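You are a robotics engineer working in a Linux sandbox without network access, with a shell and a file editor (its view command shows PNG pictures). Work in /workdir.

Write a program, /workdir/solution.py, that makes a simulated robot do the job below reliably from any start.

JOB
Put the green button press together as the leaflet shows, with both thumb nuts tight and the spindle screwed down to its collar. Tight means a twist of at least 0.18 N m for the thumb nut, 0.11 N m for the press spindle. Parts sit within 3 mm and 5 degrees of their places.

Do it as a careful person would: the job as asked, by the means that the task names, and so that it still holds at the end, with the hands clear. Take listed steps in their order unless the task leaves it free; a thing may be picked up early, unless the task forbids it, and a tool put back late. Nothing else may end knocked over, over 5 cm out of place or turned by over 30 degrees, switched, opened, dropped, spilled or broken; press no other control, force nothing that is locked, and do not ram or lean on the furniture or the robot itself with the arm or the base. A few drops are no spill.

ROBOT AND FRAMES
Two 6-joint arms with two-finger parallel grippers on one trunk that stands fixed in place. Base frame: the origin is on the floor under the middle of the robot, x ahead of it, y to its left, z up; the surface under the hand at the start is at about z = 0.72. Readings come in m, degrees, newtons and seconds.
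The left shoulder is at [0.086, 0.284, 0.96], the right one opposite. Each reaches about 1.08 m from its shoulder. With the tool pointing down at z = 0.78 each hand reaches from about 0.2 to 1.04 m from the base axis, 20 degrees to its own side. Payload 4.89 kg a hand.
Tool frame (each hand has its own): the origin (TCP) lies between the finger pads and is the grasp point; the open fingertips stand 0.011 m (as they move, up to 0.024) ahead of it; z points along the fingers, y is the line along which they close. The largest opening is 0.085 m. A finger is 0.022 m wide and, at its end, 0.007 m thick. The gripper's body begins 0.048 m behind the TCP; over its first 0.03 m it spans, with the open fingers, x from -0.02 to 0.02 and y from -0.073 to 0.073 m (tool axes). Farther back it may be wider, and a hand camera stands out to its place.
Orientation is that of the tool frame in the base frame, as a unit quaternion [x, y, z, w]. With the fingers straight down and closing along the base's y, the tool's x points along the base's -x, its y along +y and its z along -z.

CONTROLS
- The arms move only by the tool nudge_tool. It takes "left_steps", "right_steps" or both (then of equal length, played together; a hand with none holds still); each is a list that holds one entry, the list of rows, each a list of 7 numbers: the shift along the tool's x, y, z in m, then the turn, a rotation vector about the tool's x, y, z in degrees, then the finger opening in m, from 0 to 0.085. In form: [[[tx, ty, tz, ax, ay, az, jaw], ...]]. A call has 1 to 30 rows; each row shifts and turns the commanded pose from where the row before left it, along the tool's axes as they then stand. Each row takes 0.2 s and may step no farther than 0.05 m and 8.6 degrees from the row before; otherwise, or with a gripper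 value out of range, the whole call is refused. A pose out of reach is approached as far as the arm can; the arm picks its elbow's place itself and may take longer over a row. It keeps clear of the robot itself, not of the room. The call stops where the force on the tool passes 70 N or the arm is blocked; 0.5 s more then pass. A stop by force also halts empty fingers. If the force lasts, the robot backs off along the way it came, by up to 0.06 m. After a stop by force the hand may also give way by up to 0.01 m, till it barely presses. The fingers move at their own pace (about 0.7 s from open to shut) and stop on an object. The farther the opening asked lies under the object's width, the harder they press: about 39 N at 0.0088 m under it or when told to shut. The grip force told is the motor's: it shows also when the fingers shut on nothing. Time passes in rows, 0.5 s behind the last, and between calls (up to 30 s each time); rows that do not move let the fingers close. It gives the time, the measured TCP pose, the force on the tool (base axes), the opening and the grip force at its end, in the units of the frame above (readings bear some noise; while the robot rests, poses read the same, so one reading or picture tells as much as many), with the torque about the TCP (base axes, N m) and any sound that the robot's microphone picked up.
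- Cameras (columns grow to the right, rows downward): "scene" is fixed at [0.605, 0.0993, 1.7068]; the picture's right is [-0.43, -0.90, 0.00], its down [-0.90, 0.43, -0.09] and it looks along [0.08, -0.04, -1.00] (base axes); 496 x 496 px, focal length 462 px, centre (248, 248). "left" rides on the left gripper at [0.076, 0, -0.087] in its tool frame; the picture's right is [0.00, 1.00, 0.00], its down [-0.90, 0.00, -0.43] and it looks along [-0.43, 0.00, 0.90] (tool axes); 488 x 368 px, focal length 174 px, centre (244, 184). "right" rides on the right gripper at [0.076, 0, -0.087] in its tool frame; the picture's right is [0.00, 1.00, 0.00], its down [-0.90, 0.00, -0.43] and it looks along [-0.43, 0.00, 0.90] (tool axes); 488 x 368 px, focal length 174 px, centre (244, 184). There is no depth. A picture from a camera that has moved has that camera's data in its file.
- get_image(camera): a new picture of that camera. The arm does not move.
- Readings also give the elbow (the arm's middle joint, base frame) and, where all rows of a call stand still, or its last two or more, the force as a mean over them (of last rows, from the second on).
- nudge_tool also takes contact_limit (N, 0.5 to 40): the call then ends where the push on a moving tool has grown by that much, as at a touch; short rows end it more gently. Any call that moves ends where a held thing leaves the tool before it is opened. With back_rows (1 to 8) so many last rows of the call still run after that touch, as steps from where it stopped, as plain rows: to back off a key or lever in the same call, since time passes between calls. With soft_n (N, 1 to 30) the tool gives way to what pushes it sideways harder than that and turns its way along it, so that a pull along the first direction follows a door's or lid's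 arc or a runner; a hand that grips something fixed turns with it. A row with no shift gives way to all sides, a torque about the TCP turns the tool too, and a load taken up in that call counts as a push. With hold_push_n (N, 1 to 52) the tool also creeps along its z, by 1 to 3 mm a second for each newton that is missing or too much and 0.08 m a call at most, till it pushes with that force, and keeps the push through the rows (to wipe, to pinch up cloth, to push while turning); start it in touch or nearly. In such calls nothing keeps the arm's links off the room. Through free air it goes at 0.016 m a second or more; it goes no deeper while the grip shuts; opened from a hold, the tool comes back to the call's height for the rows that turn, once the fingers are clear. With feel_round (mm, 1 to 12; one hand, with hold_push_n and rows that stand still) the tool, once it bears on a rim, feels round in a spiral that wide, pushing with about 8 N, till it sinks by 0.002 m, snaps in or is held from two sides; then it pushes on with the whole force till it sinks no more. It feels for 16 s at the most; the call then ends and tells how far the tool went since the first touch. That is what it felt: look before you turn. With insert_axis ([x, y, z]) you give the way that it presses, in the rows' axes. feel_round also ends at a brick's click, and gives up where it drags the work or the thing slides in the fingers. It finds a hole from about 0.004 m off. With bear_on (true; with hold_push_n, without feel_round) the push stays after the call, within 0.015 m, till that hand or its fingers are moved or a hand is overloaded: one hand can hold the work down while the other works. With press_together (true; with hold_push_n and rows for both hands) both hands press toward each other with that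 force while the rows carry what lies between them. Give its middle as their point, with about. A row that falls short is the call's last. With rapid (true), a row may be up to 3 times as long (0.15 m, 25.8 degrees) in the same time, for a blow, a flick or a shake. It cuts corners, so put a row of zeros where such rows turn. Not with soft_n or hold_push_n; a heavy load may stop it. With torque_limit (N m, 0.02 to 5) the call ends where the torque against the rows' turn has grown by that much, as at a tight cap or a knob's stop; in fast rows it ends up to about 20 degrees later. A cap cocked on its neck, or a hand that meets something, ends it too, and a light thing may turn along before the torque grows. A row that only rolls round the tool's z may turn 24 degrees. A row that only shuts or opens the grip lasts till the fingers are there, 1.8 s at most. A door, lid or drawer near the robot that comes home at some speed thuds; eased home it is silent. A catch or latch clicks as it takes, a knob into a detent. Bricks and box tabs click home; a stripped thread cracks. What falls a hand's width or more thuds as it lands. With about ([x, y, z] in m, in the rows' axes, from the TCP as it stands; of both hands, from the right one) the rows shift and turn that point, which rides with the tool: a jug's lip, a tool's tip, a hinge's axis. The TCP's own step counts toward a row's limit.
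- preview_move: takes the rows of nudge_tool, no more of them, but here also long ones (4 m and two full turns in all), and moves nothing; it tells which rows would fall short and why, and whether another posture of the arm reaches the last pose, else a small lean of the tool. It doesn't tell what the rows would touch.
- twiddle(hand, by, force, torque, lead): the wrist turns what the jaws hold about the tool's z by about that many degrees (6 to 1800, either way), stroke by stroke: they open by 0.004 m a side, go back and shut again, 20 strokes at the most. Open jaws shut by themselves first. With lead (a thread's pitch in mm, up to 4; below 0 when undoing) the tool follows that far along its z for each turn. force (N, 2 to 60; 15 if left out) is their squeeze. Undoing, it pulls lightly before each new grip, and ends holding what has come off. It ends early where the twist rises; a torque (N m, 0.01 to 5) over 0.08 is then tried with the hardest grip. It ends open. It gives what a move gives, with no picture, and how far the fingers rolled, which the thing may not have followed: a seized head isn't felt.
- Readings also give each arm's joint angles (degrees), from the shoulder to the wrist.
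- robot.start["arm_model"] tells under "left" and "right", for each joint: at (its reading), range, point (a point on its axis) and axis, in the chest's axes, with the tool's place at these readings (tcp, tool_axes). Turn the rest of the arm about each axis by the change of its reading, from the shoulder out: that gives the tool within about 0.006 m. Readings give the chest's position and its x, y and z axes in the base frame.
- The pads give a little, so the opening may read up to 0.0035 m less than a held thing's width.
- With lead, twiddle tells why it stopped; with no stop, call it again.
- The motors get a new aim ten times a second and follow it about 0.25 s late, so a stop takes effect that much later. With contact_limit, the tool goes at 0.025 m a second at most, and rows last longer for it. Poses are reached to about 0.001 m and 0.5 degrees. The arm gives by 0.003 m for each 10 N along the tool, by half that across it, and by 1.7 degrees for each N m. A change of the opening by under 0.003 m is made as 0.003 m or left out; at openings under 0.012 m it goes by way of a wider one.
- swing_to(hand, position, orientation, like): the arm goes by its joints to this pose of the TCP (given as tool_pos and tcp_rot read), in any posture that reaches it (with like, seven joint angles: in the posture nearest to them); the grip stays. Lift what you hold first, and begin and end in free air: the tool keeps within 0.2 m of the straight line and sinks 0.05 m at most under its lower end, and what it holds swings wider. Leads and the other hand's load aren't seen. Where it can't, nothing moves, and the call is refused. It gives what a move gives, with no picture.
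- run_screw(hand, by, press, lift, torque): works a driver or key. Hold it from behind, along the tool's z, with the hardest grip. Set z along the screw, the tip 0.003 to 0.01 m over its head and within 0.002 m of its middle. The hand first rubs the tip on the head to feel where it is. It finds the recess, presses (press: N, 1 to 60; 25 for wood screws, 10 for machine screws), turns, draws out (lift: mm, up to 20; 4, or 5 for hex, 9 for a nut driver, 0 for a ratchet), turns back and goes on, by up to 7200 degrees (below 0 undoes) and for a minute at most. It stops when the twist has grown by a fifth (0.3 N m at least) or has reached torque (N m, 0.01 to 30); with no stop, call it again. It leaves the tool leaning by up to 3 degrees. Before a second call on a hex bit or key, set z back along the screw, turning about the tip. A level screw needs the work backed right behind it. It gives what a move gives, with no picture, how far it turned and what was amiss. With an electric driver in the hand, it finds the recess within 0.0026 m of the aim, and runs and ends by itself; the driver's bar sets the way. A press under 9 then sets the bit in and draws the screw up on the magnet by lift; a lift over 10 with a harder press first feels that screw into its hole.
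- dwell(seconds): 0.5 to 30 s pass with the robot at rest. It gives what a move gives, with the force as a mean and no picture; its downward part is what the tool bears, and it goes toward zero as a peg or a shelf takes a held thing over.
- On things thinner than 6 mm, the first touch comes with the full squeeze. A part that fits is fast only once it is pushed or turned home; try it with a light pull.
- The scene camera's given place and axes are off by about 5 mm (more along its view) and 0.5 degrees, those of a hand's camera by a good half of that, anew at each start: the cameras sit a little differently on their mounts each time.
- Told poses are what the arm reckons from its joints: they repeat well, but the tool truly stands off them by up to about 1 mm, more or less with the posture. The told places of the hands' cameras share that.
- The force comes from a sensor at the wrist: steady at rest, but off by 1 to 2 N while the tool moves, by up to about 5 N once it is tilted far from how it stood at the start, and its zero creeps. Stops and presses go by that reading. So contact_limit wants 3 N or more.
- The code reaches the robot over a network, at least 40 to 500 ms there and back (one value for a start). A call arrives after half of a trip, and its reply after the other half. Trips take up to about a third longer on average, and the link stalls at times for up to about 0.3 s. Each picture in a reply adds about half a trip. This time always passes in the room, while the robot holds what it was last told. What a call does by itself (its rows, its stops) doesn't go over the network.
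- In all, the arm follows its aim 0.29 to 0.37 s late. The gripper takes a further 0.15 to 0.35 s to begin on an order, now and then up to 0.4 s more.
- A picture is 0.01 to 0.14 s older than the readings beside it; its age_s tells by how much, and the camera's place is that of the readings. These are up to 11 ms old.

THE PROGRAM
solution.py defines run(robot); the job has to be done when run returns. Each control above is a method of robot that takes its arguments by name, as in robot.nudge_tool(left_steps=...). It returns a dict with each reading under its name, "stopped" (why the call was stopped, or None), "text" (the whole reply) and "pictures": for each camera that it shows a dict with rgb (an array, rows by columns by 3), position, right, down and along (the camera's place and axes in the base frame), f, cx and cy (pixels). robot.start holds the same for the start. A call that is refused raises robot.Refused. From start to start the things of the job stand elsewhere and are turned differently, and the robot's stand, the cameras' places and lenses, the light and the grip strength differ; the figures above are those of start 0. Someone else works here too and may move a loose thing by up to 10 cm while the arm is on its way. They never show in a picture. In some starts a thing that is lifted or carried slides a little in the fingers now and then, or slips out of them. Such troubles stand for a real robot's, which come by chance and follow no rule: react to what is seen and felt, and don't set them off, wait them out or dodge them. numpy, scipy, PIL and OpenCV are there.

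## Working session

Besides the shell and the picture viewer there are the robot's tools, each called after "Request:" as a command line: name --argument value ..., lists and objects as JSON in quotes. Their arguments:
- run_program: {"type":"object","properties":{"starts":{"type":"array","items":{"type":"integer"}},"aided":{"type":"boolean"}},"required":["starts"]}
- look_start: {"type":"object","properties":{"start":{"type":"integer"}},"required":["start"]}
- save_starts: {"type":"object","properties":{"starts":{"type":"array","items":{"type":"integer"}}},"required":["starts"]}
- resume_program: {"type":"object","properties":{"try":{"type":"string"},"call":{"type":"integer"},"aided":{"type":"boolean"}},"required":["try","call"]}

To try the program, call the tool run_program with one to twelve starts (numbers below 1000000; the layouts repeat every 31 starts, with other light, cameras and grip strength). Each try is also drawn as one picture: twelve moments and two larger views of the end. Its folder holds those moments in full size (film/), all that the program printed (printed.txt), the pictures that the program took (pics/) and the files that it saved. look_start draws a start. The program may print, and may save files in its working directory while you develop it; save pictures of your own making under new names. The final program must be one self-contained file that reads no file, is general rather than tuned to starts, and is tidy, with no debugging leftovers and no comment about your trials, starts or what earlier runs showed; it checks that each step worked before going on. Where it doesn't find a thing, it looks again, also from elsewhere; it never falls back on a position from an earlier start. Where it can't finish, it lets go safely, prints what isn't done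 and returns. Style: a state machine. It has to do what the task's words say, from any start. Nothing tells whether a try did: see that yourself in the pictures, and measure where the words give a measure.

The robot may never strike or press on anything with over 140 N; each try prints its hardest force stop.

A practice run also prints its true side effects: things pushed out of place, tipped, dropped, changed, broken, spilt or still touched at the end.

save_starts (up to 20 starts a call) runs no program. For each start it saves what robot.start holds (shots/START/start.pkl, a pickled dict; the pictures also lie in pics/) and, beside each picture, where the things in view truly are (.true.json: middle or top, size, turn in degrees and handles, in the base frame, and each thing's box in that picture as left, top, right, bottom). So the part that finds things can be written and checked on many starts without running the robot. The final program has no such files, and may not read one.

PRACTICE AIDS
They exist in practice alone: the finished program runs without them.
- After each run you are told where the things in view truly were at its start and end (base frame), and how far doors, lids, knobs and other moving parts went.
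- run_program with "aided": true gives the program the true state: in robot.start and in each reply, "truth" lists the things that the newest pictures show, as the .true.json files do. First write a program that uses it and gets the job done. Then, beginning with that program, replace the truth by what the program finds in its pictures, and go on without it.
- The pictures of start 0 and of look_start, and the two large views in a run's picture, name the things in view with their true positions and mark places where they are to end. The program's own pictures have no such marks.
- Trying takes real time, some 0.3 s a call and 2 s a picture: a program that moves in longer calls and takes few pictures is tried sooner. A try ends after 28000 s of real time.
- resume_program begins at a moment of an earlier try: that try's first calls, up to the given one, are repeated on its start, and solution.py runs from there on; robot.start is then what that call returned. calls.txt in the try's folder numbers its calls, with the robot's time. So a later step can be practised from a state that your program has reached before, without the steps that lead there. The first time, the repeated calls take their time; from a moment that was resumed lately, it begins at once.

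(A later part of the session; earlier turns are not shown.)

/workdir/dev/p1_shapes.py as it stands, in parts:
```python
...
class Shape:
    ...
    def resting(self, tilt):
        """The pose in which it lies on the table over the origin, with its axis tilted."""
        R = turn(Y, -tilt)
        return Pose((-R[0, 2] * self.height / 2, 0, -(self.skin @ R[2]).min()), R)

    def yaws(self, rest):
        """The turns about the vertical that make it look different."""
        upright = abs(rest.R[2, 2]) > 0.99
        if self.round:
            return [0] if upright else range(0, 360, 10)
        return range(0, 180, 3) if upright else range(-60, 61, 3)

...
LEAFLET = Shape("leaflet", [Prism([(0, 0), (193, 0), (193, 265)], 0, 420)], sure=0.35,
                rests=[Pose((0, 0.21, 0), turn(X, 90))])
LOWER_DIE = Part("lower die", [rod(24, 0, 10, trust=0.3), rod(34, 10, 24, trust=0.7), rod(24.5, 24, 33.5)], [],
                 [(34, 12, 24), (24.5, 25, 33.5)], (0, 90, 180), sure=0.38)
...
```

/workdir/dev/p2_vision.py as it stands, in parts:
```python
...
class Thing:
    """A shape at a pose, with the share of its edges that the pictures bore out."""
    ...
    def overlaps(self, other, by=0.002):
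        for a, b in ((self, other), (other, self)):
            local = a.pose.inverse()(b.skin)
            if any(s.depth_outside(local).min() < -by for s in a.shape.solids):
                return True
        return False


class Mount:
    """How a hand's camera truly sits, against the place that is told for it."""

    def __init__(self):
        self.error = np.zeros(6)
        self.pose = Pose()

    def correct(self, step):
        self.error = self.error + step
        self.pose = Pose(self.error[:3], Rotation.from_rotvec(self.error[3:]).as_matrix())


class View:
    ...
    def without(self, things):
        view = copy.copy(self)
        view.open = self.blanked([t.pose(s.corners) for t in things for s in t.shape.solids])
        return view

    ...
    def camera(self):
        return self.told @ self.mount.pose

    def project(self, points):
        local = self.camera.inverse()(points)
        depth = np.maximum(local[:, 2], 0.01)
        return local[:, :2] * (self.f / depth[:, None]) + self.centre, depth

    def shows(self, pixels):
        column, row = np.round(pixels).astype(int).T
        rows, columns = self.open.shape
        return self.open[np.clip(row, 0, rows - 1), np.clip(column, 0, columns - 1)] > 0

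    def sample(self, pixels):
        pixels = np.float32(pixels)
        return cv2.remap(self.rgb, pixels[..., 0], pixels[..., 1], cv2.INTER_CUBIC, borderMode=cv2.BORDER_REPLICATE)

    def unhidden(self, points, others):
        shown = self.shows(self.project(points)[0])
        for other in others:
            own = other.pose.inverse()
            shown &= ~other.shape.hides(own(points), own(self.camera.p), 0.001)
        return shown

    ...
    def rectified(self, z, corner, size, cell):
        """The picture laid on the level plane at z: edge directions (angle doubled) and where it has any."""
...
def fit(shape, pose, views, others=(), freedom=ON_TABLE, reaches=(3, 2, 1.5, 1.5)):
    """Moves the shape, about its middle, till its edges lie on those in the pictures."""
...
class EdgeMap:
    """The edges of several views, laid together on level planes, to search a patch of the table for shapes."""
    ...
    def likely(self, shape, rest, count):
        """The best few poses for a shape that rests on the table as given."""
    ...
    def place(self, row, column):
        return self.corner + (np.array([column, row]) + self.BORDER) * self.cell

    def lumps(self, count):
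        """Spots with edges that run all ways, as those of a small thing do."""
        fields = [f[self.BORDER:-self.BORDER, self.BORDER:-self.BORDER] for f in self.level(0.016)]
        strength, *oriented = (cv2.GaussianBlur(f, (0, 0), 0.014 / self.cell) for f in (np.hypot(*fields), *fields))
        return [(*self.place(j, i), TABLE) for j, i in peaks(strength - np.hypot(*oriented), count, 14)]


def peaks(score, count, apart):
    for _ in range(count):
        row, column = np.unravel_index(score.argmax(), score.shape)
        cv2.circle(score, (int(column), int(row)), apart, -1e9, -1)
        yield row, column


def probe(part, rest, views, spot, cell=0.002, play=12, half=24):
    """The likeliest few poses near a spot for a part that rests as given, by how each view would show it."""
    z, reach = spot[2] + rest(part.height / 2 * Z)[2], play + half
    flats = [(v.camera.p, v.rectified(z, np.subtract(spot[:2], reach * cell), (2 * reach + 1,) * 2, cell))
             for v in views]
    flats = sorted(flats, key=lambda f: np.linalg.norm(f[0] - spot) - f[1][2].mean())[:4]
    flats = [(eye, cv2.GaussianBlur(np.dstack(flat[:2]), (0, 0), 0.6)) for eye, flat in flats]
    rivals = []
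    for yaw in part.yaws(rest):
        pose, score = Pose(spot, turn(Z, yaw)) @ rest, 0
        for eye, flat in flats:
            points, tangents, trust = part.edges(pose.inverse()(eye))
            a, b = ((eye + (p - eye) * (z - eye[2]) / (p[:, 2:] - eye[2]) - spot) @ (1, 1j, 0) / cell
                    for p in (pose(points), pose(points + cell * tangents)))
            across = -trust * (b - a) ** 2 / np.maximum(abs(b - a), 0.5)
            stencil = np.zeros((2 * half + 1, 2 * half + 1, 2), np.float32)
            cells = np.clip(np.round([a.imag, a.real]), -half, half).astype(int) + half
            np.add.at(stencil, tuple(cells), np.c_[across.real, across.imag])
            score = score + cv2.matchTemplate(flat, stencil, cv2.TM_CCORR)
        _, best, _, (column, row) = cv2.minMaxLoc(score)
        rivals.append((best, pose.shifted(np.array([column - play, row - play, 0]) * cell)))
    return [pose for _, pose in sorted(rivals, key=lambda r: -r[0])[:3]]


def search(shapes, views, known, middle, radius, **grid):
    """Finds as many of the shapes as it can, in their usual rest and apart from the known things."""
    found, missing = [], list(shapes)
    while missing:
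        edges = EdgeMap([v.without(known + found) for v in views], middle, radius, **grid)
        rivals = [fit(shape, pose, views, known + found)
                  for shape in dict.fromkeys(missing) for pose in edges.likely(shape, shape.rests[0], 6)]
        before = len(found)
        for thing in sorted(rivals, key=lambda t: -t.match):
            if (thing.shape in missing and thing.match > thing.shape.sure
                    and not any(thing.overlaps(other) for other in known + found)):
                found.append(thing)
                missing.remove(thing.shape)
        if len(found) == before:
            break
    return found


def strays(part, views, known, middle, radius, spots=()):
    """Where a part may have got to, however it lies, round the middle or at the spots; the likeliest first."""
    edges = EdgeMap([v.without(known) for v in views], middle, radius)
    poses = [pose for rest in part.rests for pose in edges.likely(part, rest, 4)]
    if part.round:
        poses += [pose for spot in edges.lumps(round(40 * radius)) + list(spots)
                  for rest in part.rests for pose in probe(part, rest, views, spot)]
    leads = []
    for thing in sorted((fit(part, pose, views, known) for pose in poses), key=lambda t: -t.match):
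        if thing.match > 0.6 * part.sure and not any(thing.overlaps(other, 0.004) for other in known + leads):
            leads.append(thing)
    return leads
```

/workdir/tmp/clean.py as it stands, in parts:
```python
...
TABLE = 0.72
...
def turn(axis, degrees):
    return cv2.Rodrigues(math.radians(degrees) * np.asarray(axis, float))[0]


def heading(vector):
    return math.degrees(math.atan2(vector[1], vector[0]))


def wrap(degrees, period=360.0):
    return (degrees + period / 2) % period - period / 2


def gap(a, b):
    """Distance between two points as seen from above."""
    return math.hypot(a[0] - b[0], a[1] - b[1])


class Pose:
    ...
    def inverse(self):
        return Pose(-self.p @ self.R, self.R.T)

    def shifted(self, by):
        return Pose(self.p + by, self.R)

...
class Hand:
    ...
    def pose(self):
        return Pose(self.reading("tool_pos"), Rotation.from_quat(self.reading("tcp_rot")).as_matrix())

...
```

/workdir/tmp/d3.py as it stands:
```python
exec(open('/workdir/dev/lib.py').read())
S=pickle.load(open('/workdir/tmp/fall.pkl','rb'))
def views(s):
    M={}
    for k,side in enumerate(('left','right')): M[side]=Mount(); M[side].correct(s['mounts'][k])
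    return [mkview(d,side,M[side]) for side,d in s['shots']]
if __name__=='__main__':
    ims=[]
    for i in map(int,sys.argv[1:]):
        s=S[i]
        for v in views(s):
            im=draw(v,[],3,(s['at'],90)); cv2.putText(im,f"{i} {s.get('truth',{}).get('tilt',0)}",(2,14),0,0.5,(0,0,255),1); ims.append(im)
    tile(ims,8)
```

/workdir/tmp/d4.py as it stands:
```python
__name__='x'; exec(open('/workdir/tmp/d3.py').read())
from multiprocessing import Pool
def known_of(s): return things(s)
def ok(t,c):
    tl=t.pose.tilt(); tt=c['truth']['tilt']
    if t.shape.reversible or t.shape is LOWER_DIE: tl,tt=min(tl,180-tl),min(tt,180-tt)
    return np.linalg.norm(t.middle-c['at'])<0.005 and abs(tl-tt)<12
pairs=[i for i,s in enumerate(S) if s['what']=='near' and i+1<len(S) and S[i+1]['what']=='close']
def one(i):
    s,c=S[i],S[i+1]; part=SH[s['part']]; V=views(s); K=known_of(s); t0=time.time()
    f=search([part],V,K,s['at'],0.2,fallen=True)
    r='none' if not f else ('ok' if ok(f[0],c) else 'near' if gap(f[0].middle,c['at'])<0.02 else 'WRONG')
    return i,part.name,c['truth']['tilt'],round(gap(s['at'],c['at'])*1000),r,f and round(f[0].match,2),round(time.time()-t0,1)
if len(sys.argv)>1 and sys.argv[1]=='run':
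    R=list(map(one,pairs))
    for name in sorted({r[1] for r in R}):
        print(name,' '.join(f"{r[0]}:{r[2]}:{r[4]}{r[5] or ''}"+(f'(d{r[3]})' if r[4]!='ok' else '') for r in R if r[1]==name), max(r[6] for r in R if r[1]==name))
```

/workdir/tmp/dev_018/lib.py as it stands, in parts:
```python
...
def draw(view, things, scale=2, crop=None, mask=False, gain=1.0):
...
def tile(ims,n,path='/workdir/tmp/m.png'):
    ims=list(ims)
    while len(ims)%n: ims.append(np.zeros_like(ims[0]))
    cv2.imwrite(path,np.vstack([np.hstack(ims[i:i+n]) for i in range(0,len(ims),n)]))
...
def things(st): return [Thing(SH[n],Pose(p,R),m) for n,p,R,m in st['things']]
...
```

```bash
cd /workdir; cat > tmp/d8.py <<'E'
__name__='x'; exec(open('/workdir/tmp/d4.py').read())
ims=[]
for i in (105,168):
    s,c=S[i],S[i+1]; part=SH[s['part']]; K=known_of(s); V=views(s)+views(c)
    best=max((fit(part,Pose((*c['at'][:2],TABLE),turn(Z,y))@part.rests[1],V,K) for y in range(0,360,8)),key=lambda t:t.match)
    print(i,best.match,best.middle-c['at'],heading(best.pose.R[:,2]),c['truth']['yaw'],[round(fit(part,best.pose,[v],K,reaches=(1.5,)).match,2) for v in V])
    ims+=[draw(v,[],4,(c['at'],100)) for v in V]+[draw(v,[best],4,(c['at'],100)) for v in V]
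tile(ims,7)
E
python3 tmp/d8.py
```

```text
105 0.3760584466012327 [ 0. -0.  0.] 129.81613982761758 39.0 [np.float64(0.16), np.float64(0.31), np.float64(0.18), np.float64(0.23), np.float64(0.52), np.float64(0.37), np.float64(0.54)]
168 0.4321333180259626 [0. 0. 0.] 37.47031475815353 -53.0 [np.float64(0.38), np.float64(0.38), np.float64(0.46), np.float64(0.25), np.float64(0.51), np.float64(0.34), np.float64(0.49)]
```

View /workdir/tmp/m.png

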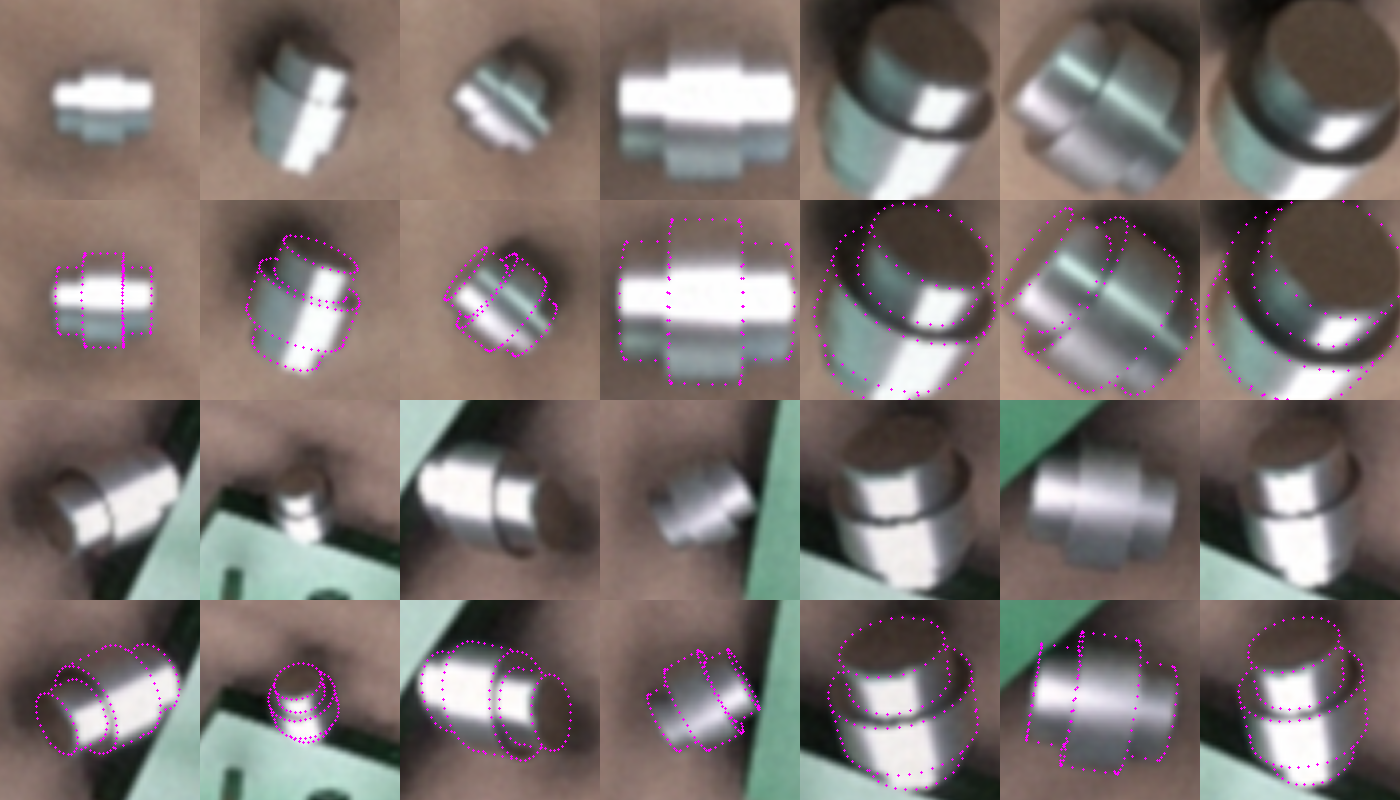

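```bash
cd /workdir; cat > tmp/d8.py <<'E'
__name__='x'; exec(open('/workdir/tmp/d4.py').read())
import inspect
src=open('/workdir/dev/p2_vision.py').read(); src=src[src.index('def probe'):src.index('def search')].replace('[:3]]','[:36]]').replace('return [pose for _, pose','return [(_,pose) for _, pose'); exec(src)
for uniform in (0,1):
 if uniform:
    P=LOWER_DIE; P.trust=np.ones_like(P.trust)
    for so in P.solids: so.trust=1
 for i in (105,168):
    s,c=S[i],S[i+1]; part=SH[s['part']]; K=known_of(s)
    for V in (views(s),views(c)[:3],views(c)):
        R=probe(part,part.rests[1],V,(*c['at'][:2],TABLE))
        print(i,' '.join(f"{sc:.0f}/{wrap(heading(p.R[:,2])-c['truth']['yaw']-90,180):.0f}/{gap(p(0.017*Z),c['at'])*1000:.0f}/{fit(part,p,V,K).match*100:.0f}" for sc,p in R[:8]))
E
python3 tmp/d8.py
```

```text
105 50/-89/19/28 49/-89/7/25 45/81/19/26 45/81/7/27 42/-79/7/24 42/-79/7/24 39/71/4/19 38/71/7/17
105 43/-89/7/18 42/-79/5/18 39/1/0/42 35/81/4/17 34/-89/6/12 33/81/6/16 32/-79/0/16 31/11/3/42
105 63/1/0/47 58/11/3/47 56/-89/6/16 53/-79/5/16 52/-9/0/47 51/21/4/30 48/31/12/10 47/-19/10/15
168 57/-17/32/19 56/-27/34/20 52/-37/34/20 50/83/4/26 50/-87/6/30 49/-87/4/25 47/-7/31/20 45/-77/3/23
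168 39/-77/3/21 39/-87/2/19 37/-87/4/19 36/-77/0/20 34/-67/4/20 34/83/2/18 34/83/3/20 33/-17/30/14
168 58/-87/2/19 51/-27/32/16 51/-17/30/14 50/-77/0/21 50/-87/4/21 49/-77/3/22 47/-37/32/16 45/83/0/21
105 85/-89/7/24 82/-89/7/22 78/81/7/23 78/81/7/24 76/-79/7/22 71/-79/7/21 66/71/6/18 66/71/6/18
105 68/-79/2/16 65/-89/7/14 64/-79/2/16 63/-89/2/15 59/1/2/39 58/81/4/13 56/81/4/12 56/71/3/14
105 95/1/2/43 94/-79/2/16 91/1/2/41 90/-79/2/16 84/-89/4/14 81/-89/4/13 77/11/2/43 74/11/2/41
168 100/-87/3/28 99/-87/4/28 93/83/4/27 93/83/4/27 91/-77/3/29 89/-77/4/28 80/-27/32/18 79/-37/34/18
168 73/-77/3/16 71/-87/3/19 71/-87/2/17 71/-77/2/16 66/83/3/17 65/83/2/17 58/-67/4/16 57/-67/5/15
168 103/-87/5/17 103/-87/4/19 97/-77/2/16 97/-77/2/17 92/83/2/18 82/83/2/17 79/-67/4/18 76/-67/4/18
```

```bash
cd /workdir/dev; python3 - <<'E'
s=open('p2_vision.py').read()
old=s[s.index('def probe'):s.index('def search')]
new='''def probe(part, rest, views, spot, cell=0.002, play=8, half=24):
    """For each turn of a part that rests as given, its likeliest pose near a spot, by how each view would show it."""
    z, reach = spot[2] + rest(part.height / 2 * Z)[2], play + half
    corner, size = np.subtract(spot[:2], reach * cell), (2 * reach + 1,) * 2
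    flats = [(v.camera.p, cv2.GaussianBlur(np.dstack(v.rectified(z, corner, size, cell)[:2]), (0, 0), 0.6))
             for v in views]
    for yaw in part.yaws(rest)[::2]:
        pose, score = Pose(spot, turn(Z, yaw)) @ rest, 0
        for eye, flat in flats:
            points, tangents, trust = part.edges(pose.inverse()(eye))
            a, b = ((eye + (p - eye) * (z - eye[2]) / (p[:, 2:] - eye[2]) - spot) @ (1, 1j, 0) / cell
                    for p in (pose(points), pose(points + cell * tangents)))
            across = -trust * (b - a) ** 2 / np.maximum(abs(b - a), 0.5)
            stencil = np.zeros((2 * half + 1, 2 * half + 1, 2), np.float32)
            cells = np.clip(np.round([a.imag, a.real]), -half, half).astype(int) + half
            np.add.at(stencil, tuple(cells), np.c_[across.real, across.imag])
            score = score + cv2.matchTemplate(flat, stencil, cv2.TM_CCORR)
        column, row = cv2.minMaxLoc(score)[3]
        yield pose.shifted(np.array([column - play, row - play, 0]) * cell)


def best_at(part, spot, views, known):
    """The pose near a spot that the nearest views bear out best, however the part lies there."""
    views = [v for v in views if v.unhidden(np.add([spot], 0.015 * Z), known)[0]]
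    views = sorted(views, key=lambda v: np.linalg.norm(v.camera.p - spot))[:4]
    rivals = [fit(part, pose, views, known) for rest in part.rests if len(views) > 1
              for pose in probe(part, rest, views, spot)]
    return next((t for t in sorted(rivals, key=lambda t: -t.match) if t.clear_of(known)), Thing(part, Pose(spot)))


'''
s=s.replace(old,new)
old=s[s.index('def strays'):]
new='''def strays(part, views, known, middle, radius, spots=()):
    """Where a part may have got to, round the middle or at the spots; the likeliest first."""
    edges = EdgeMap([v.without(known) for v in views], middle, radius)
    rivals = [fit(part, pose, views, known) for rest in part.rests for pose in edges.likely(part, rest, 4)]
    if part.round:
        rivals += [best_at(part, spot, views, known) for spot in edges.lumps(round(32 * radius)) + list(spots)]
    leads = []
    for thing in sorted(rivals, key=lambda t: -t.match):
        if thing.match > 0.6 * part.sure and thing.clear_of(known + leads):
            leads.append(thing)
    return leads
'''
s=s.replace(old,new)
s=s.replace('''

class Mount:''','''
    def clear_of(self, others):
        near = [t for t in others if t.shape is LEAFLET or gap(t.middle, self.middle) < 0.2]
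        return not any(np.linalg.norm(t.middle - self.middle) < 0.012 or self.overlaps(t, 0.003) for t in near)


class Mount:''')
s=s.replace('''            if (thing.shape in missing and thing.match > thing.shape.sure
                    and not any(thing.overlaps(other) for other in known + found)):
''','''            if thing.shape in missing and thing.match > thing.shape.sure and thing.clear_of(known + found):
''')
old=s[s.index('    def lumps'):s.index('def peaks')]
new='''    def lumps(self, count):
        """Spots with edges that run all ways, as those of a small thing do."""
        size, inner = (self.cells + 2 * self.BORDER,) * 2, slice(self.BORDER, -self.BORDER)
        total, seen = 0, 0.7
        for view in self.views:
            a, b, valid = view.rectified(TABLE + 0.016, self.corner, size, self.cell)[:, inner, inner]
            a, b, strength, valid = (cv2.GaussianBlur(f, (0, 0), 0.012 / self.cell)
                                     for f in (a, b, np.hypot(a, b), valid))
            total, seen = total + np.sqrt(np.abs(strength - np.hypot(a, b)) * valid), seen + valid
        return [(*self.place(j, i), TABLE) for j, i in peaks(total / seen, count, 12)]


'''
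s=s.replace(old,new)
open('p2_vision.py','w').write(s)
E
cd ..; cat > tmp/d7.py <<'E'
__name__='x'; exec(open('/workdir/tmp/d4.py').read())
def known_of(s,i):
    K=things(s)
    for j in pairs:
        if j<i and S[j]['run']==s['run']:
            c=S[j+1]; part=SH[c['part']]
            for k,t in enumerate(K):
                if t.shape is part and gap(t.middle,c['at'])<0.002 and c['truth']['tilt']>20:
                    K[k]=Thing(part,Pose((*c['at'][:2],TABLE),turn(Z,c['truth']['yaw']+90))@part.resting(c['truth']['tilt']))
    return K
def one(i):
    s,c=S[i],S[i+1]; part=SH[s['part']]; V=views(s); K=known_of(s,i); t0=time.time()
    f=strays(part,V,K,s['at'],0.25); dt=time.time()-t0
    rank=next((k for k,t in enumerate(f) if gap(t.middle,c['at'])<0.015),None)
    E=EdgeMap([v.without(K) for v in V],s['at'],0.25); lr=next((k for k,p in enumerate(E.lumps(30)) if gap(p,c['at'])<0.018),None)
    b=best_at(part,(*c['at'][:2]+np.array([0.006,-0.005]),TABLE),views(c)[:3],K)
    return f"{i:4d} {c['truth']['tilt']:4d} d{gap(s['at'],c['at'])*1000:3.0f} lump {lr} rank {rank} {'ok' if rank is not None and ok(f[rank],c) else '--'} [{' '.join(f'{t.match*100:2.0f}' for t in f[:5])}] {dt:.0f}s | {b.match*100:2.0f}"+('  ' if ok(b,c) else ' X')
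if len(sys.argv)>1 and sys.argv[1]=='seven':
  cv2.setNumThreads(1); one.__module__='__main__'
  with Pool(2) as P:
    for name in sys.argv[2:]:
        print(name); print('\n'.join(P.map(one,[i for i in pairs if name in S[i]['part'] and (S[i+1]['truth']['tilt'] not in (0,180) or i in(54,109,180))])))
E
export OMP_NUM_THREADS=1 OPENBLAS_NUM_THREADS=1; time python3 tmp/d7.py seven nut "die ring" lower upper spring spindle 2>&1 | tail -70
```

```text
nut
  13   90 d 34 lump 3 rank 0 ok [41 29] 4s | 42  
  54  180 d244 lump 2 rank 0 ok [50 38 34 32] 3s | 53  
 109    0 d120 lump 1 rank 0 ok [86 36 32] 3s | 74  
 151   60 d 73 lump 2 rank 0 -- [42] 2s | 35 X
 180  180 d163 lump 0 rank 0 ok [56] 5s | 48  
die ring
   9   90 d103 lump 0 rank 0 ok [51 40 34] 4s | 54  
  71    6 d 71 lump 0 rank 0 ok [67] 5s | 44  
  92   90 d136 lump 2 rank 0 ok [47 29] 4s | 45  
 134   90 d 83 lump 0 rank 0 ok [62 30] 3s | 66  
 197   90 d 18 lump 0 rank 0 ok [54 33] 2s | 45  
 239   90 d  7 lump 0 rank 0 ok [62] 3s | 59  
lower
 105   90 d 12 lump 0 rank 1 -- [29 26] 5s | 42  
 168   90 d178 lump 0 rank 0 ok [43 31 24] 4s | 38  
upper
   7   78 d 33 lump 0 rank 0 ok [64 29] 4s | 61  
  27   78 d103 lump 0 rank 0 ok [63] 4s | 55  
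  69   78 d  3 lump 1 rank 0 ok [60 29] 4s | 63  
  90   78 d198 lump None rank None -- [34 33 30 29] 3s | 55  
 132   78 d 83 lump 7 rank 0 ok [39 36 32 29] 3s | 10 X
 174   78 d 25 lump 0 rank 0 ok [64 30] 3s | 68  
 195   78 d 55 lump 0 rank 0 ok [68 29] 4s | 60  
 237   78 d160 lump None rank None -- [35 33 30 27] 3s |  0 X
spring
  11   90 d 72 lump 0 rank None -- [44 32 28] 4s | 24 X
  23   90 d 43 lump 0 rank 0 ok [60 30 25] 4s | 52  
  31   90 d 58 lump 1 rank 0 ok [55 44] 4s | 55  
  44   90 d 46 lump 0 rank 0 ok [51 35 30] 4s | 56  
  52   90 d 50 lump 0 rank 0 ok [52 43] 4s | 51  
  65   90 d 44 lump 0 rank 0 ok [49 29] 4s | 49  
  73   90 d 56 lump 1 rank 0 ok [48] 4s | 39  
  94   90 d 74 lump 1 rank 0 ok [51 36] 4s | 58  
 107   90 d 36 lump 1 rank 1 ok [48 43 32 31] 4s | 44  
 115   90 d 41 lump 1 rank 0 ok [48 38] 4s | 43  
 128   90 d 67 lump 0 rank 0 ok [57 47] 4s | 55  
 136   90 d 81 lump 0 rank 0 ok [59 29 27] 4s | 54  
 149   90 d 28 lump 0 rank 1 ok [48 40] 4s | 56  
 157   90 d 62 lump 0 rank 0 ok [57 38 34] 4s | 53  
 178   90 d 42 lump 0 rank 0 ok [52 37] 4s | 47  
 191   90 d 30 lump 0 rank 1 ok [49 43] 4s | 48  
 199   90 d391 lump None rank None -- [52 41 31] 4s | 47  
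 220   90 d 77 lump 0 rank 0 ok [57] 4s | 50  
 233   90 d 60 lump 0 rank 0 ok [55 46 38] 3s | 58  
 241   90 d 41 lump 0 rank 1 ok [49 46 33 25] 4s | 57  
spindle
  35   72 d 44 lump 7 rank 0 ok [49 23 19 18] 7s | 35  
  77   74 d 39 lump 7 rank 0 ok [43] 7s | 41  
  98   72 d 38 lump 3 rank 0 ok [49] 7s | 44  
 119   72 d 29 lump 0 rank 0 ok [57 20 18] 7s | 27  
 161   72 d139 lump 9 rank 0 ok [41 24 22 19] 5s | 29  
 182   72 d 25 lump 0 rank 0 ok [45 20] 7s | 25  
 203   72 d 36 lump 11 rank None -- [20] 7s |  0 X
 224   72 d 31 lump 9 rank 0 ok [52 22 22 21] 6s | 50  
real	2m8.927s
user	3m49.271s
sys	0m5.120s
```

```bash
cd /workdir; cat > tmp/d8.py <<'E'
__name__='x'; exec(open('/workdir/tmp/d7.py').read())
ims=[]
for i in map(int,sys.argv[1:]):
    s,c=S[i],S[i+1]; part=SH[s['part']]; K=known_of(s,i); V=views(s)+views(c)[:3]
    ims+=[draw(v,K,3,(c['at'],115),mask=True) for v in V]
tile(ims,6)
E
python3 tmp/d8.py 132 237 11 203 90
```

```text
(no output)
```

View /workdir/tmp/m.png

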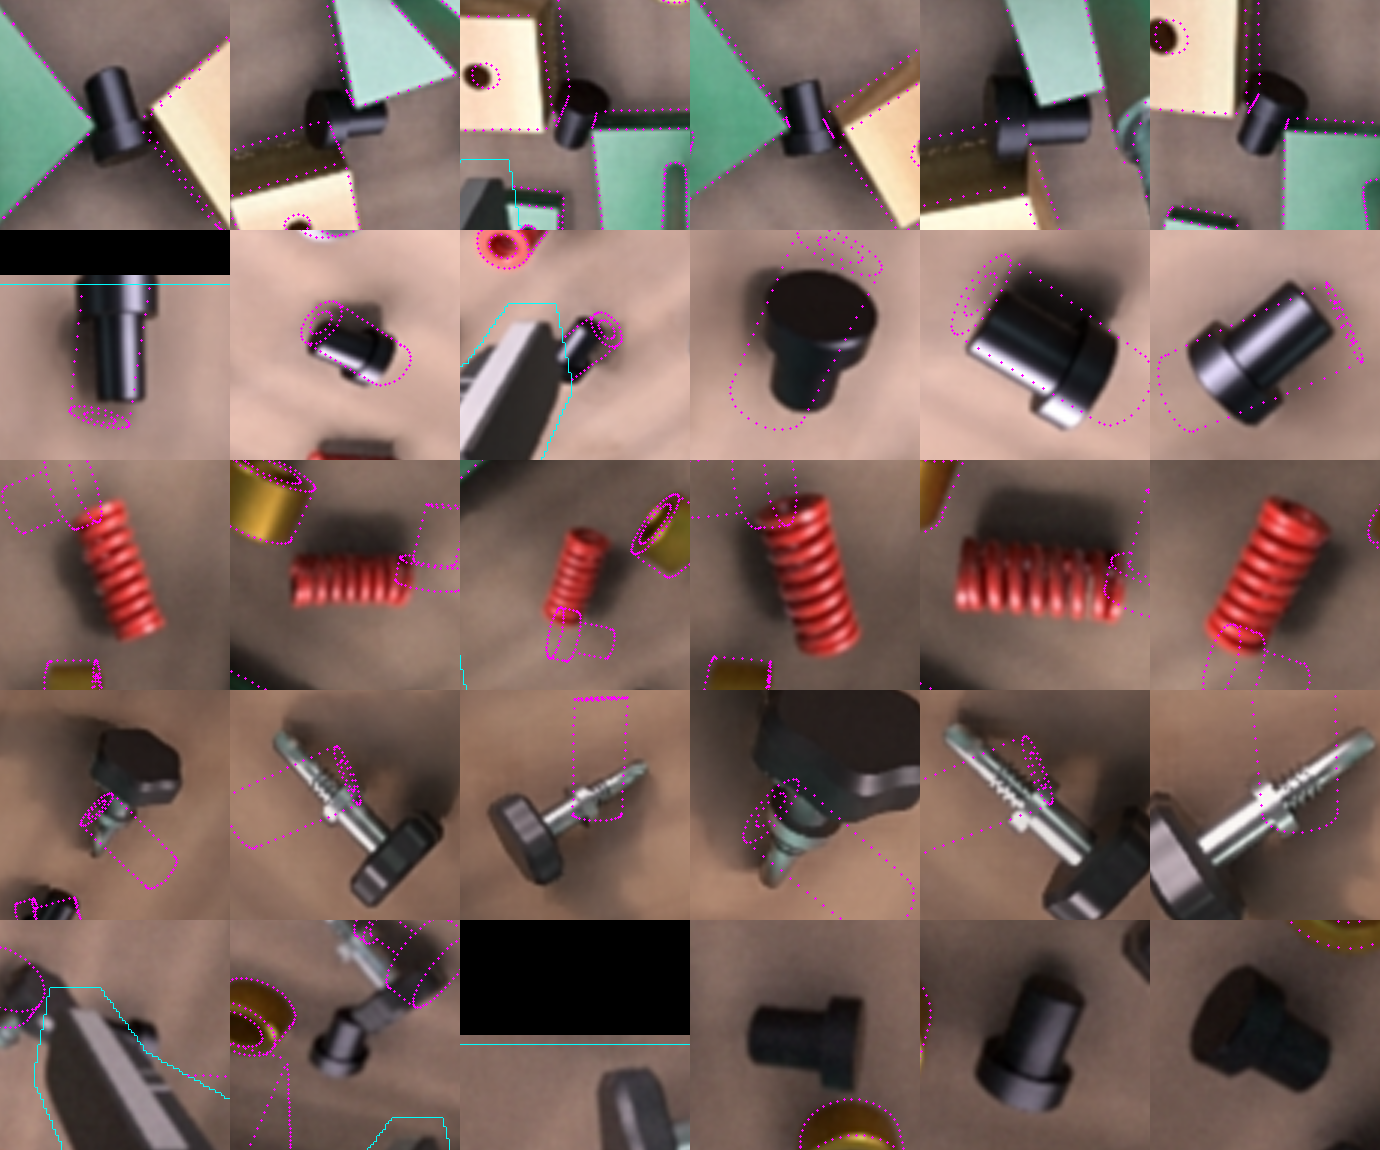

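```bash
cd /workdir; cat > tmp/d9.py <<'E'
__name__='x'; exec(open('/workdir/tmp/d7.py').read())
def feats(t,v,R=0.0095):
    g=np.arange(-12,12.1,1)/1000; x,y=np.meshgrid(g,g); pts=t.pose(np.c_[x.ravel(),y.ravel(),np.full(x.size,t.shape.height)])
    px=v.project(pts)[0]
    if not v.shows(px).all(): return None
    c=v.sample(px.reshape(*x.shape,2)); m=np.hypot(x,y)<R
    sat=(c[m].max(1)>245).mean()
    L=np.log(c.mean(2)+10); L=cv2.GaussianBlur(L*m,(0,0),1.0)/np.maximum(cv2.GaussianBlur(m*1.0,(0,0),1.0),1e-6)
    A=np.c_[np.ones(m.sum()),x[m],y[m]]; r=L[m]-A@np.linalg.lstsq(A,L[m],rcond=None)[0]
    return sat,r.std(),L[m].std(),c
ims=[]
for i,s in enumerate(S):
    if s['part']=='lower die' and s['what'] in('close','close0') and s.get('truth',{}).get('tilt',0)!=90:
        V=views(s)[:4]; K=[t for t in things(s) if gap(t.middle,s['at'])>0.01]
        t=fit(LOWER_DIE,Pose((*s['at'][:2],TABLE)),V,K)
        F=[feats(t,v) for v in V]
        print(f"{i:4d} {s.get('truth',{}).get('tilt',0):4d} {t.match:.2f}",' | '.join('--' if f is None else f"s{f[0]*100:3.0f} {f[1]*1000:4.0f} {f[2]*1000:4.0f}" for f in F))
        ims+=[cv2.resize(np.clip(f[3][:,:,::-1],0,255).astype(np.uint8),(100,100),interpolation=cv2.INTER_CUBIC) if f else np.zeros((100,100,3),np.uint8) for f in F]
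        cv2.putText(ims[-4],f"{i} {s.get('truth',{}).get('tilt',0)}",(2,14),0,0.5,(0,0,255),1)
tile(ims,12)
E
python3 tmp/d9.py
```

```text
   0    0 0.46 s  0   44   57 | s 53  131  140 | s  0   58   74 | s 40  129  304
   2  180 0.67 s  0   14   23 | s  0   22   72 | s  0   11   21 | s 89   30   38
  22    0 0.54 s  0  132  185 | s  0    6    7 | s  0   36   70 | s  0    9   13
  41    0 0.58 s 15  124  276 | s100    1    1 | s  0   29   36 | s 76   34   57
  43    0 0.61 s 19  113  263 | s100    3    4 | s  3   86  143 | s 74   34   61
  62    0 0.49 s  0   54  105 | s100    1    1 | s  0   48   52 | s 88   52   64
  64    0 0.55 s  4   70  171 | s 41   96  236 | s  8  170  329 | s 69   44   68
  83    0 0.67 s 41   96  285 | s 54  177  367 | s 89   23   30 | s 61  170  303
  85    0 0.67 s 41   95  286 | s 54  166  351 | s 91   22   27 | s 59  178  337
 104    0 0.50 s  0   92  139 | s 71   84  134 | s 17  129  373 | s 59   53  100
 125    0 0.62 s  0   62   75 | s100    2    2 | s 13  130  306 | s 97   11   13
 127  180 0.56 s  0    7   10 | s100    2    2 | s 46   32  122 | s 98    7    8
 146    0 0.54 s  0   49   56 | s 80   56   63 | s  0   99  140 | s 58  115  226
 148  180 0.54 s  0   10   18 | s100    1    1 | s  0    6    7 | s  0   52  240
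 167    0 0.49 s  6  133  190 | s 90    6    6 | s  0  135  229 | s 64   38   73
 188    0 0.55 s  4   93  160 | s 48   82  206 | s 32  106  316 | s 37   73  193
 190  180 0.54 s  0    8   12 | s100    1    1 | s  0   16  114 | s100    6   10
 209    0 0.61 s  0  109  111 | s100    2    2 | s 23  103  325 | s 81   34   52
 211  180 0.59 s  0    9   16 | s 99    3    3 | s 71   39   88 | s 45    9   68
 230    0 0.70 s  0  108  166 | s 51  113  246 | s 32  111  368 | s 44   92  184
 232    0 0.62 s  6  134  222 | s 34   96  295 | s 49  110  266 | s 24   80  243
```

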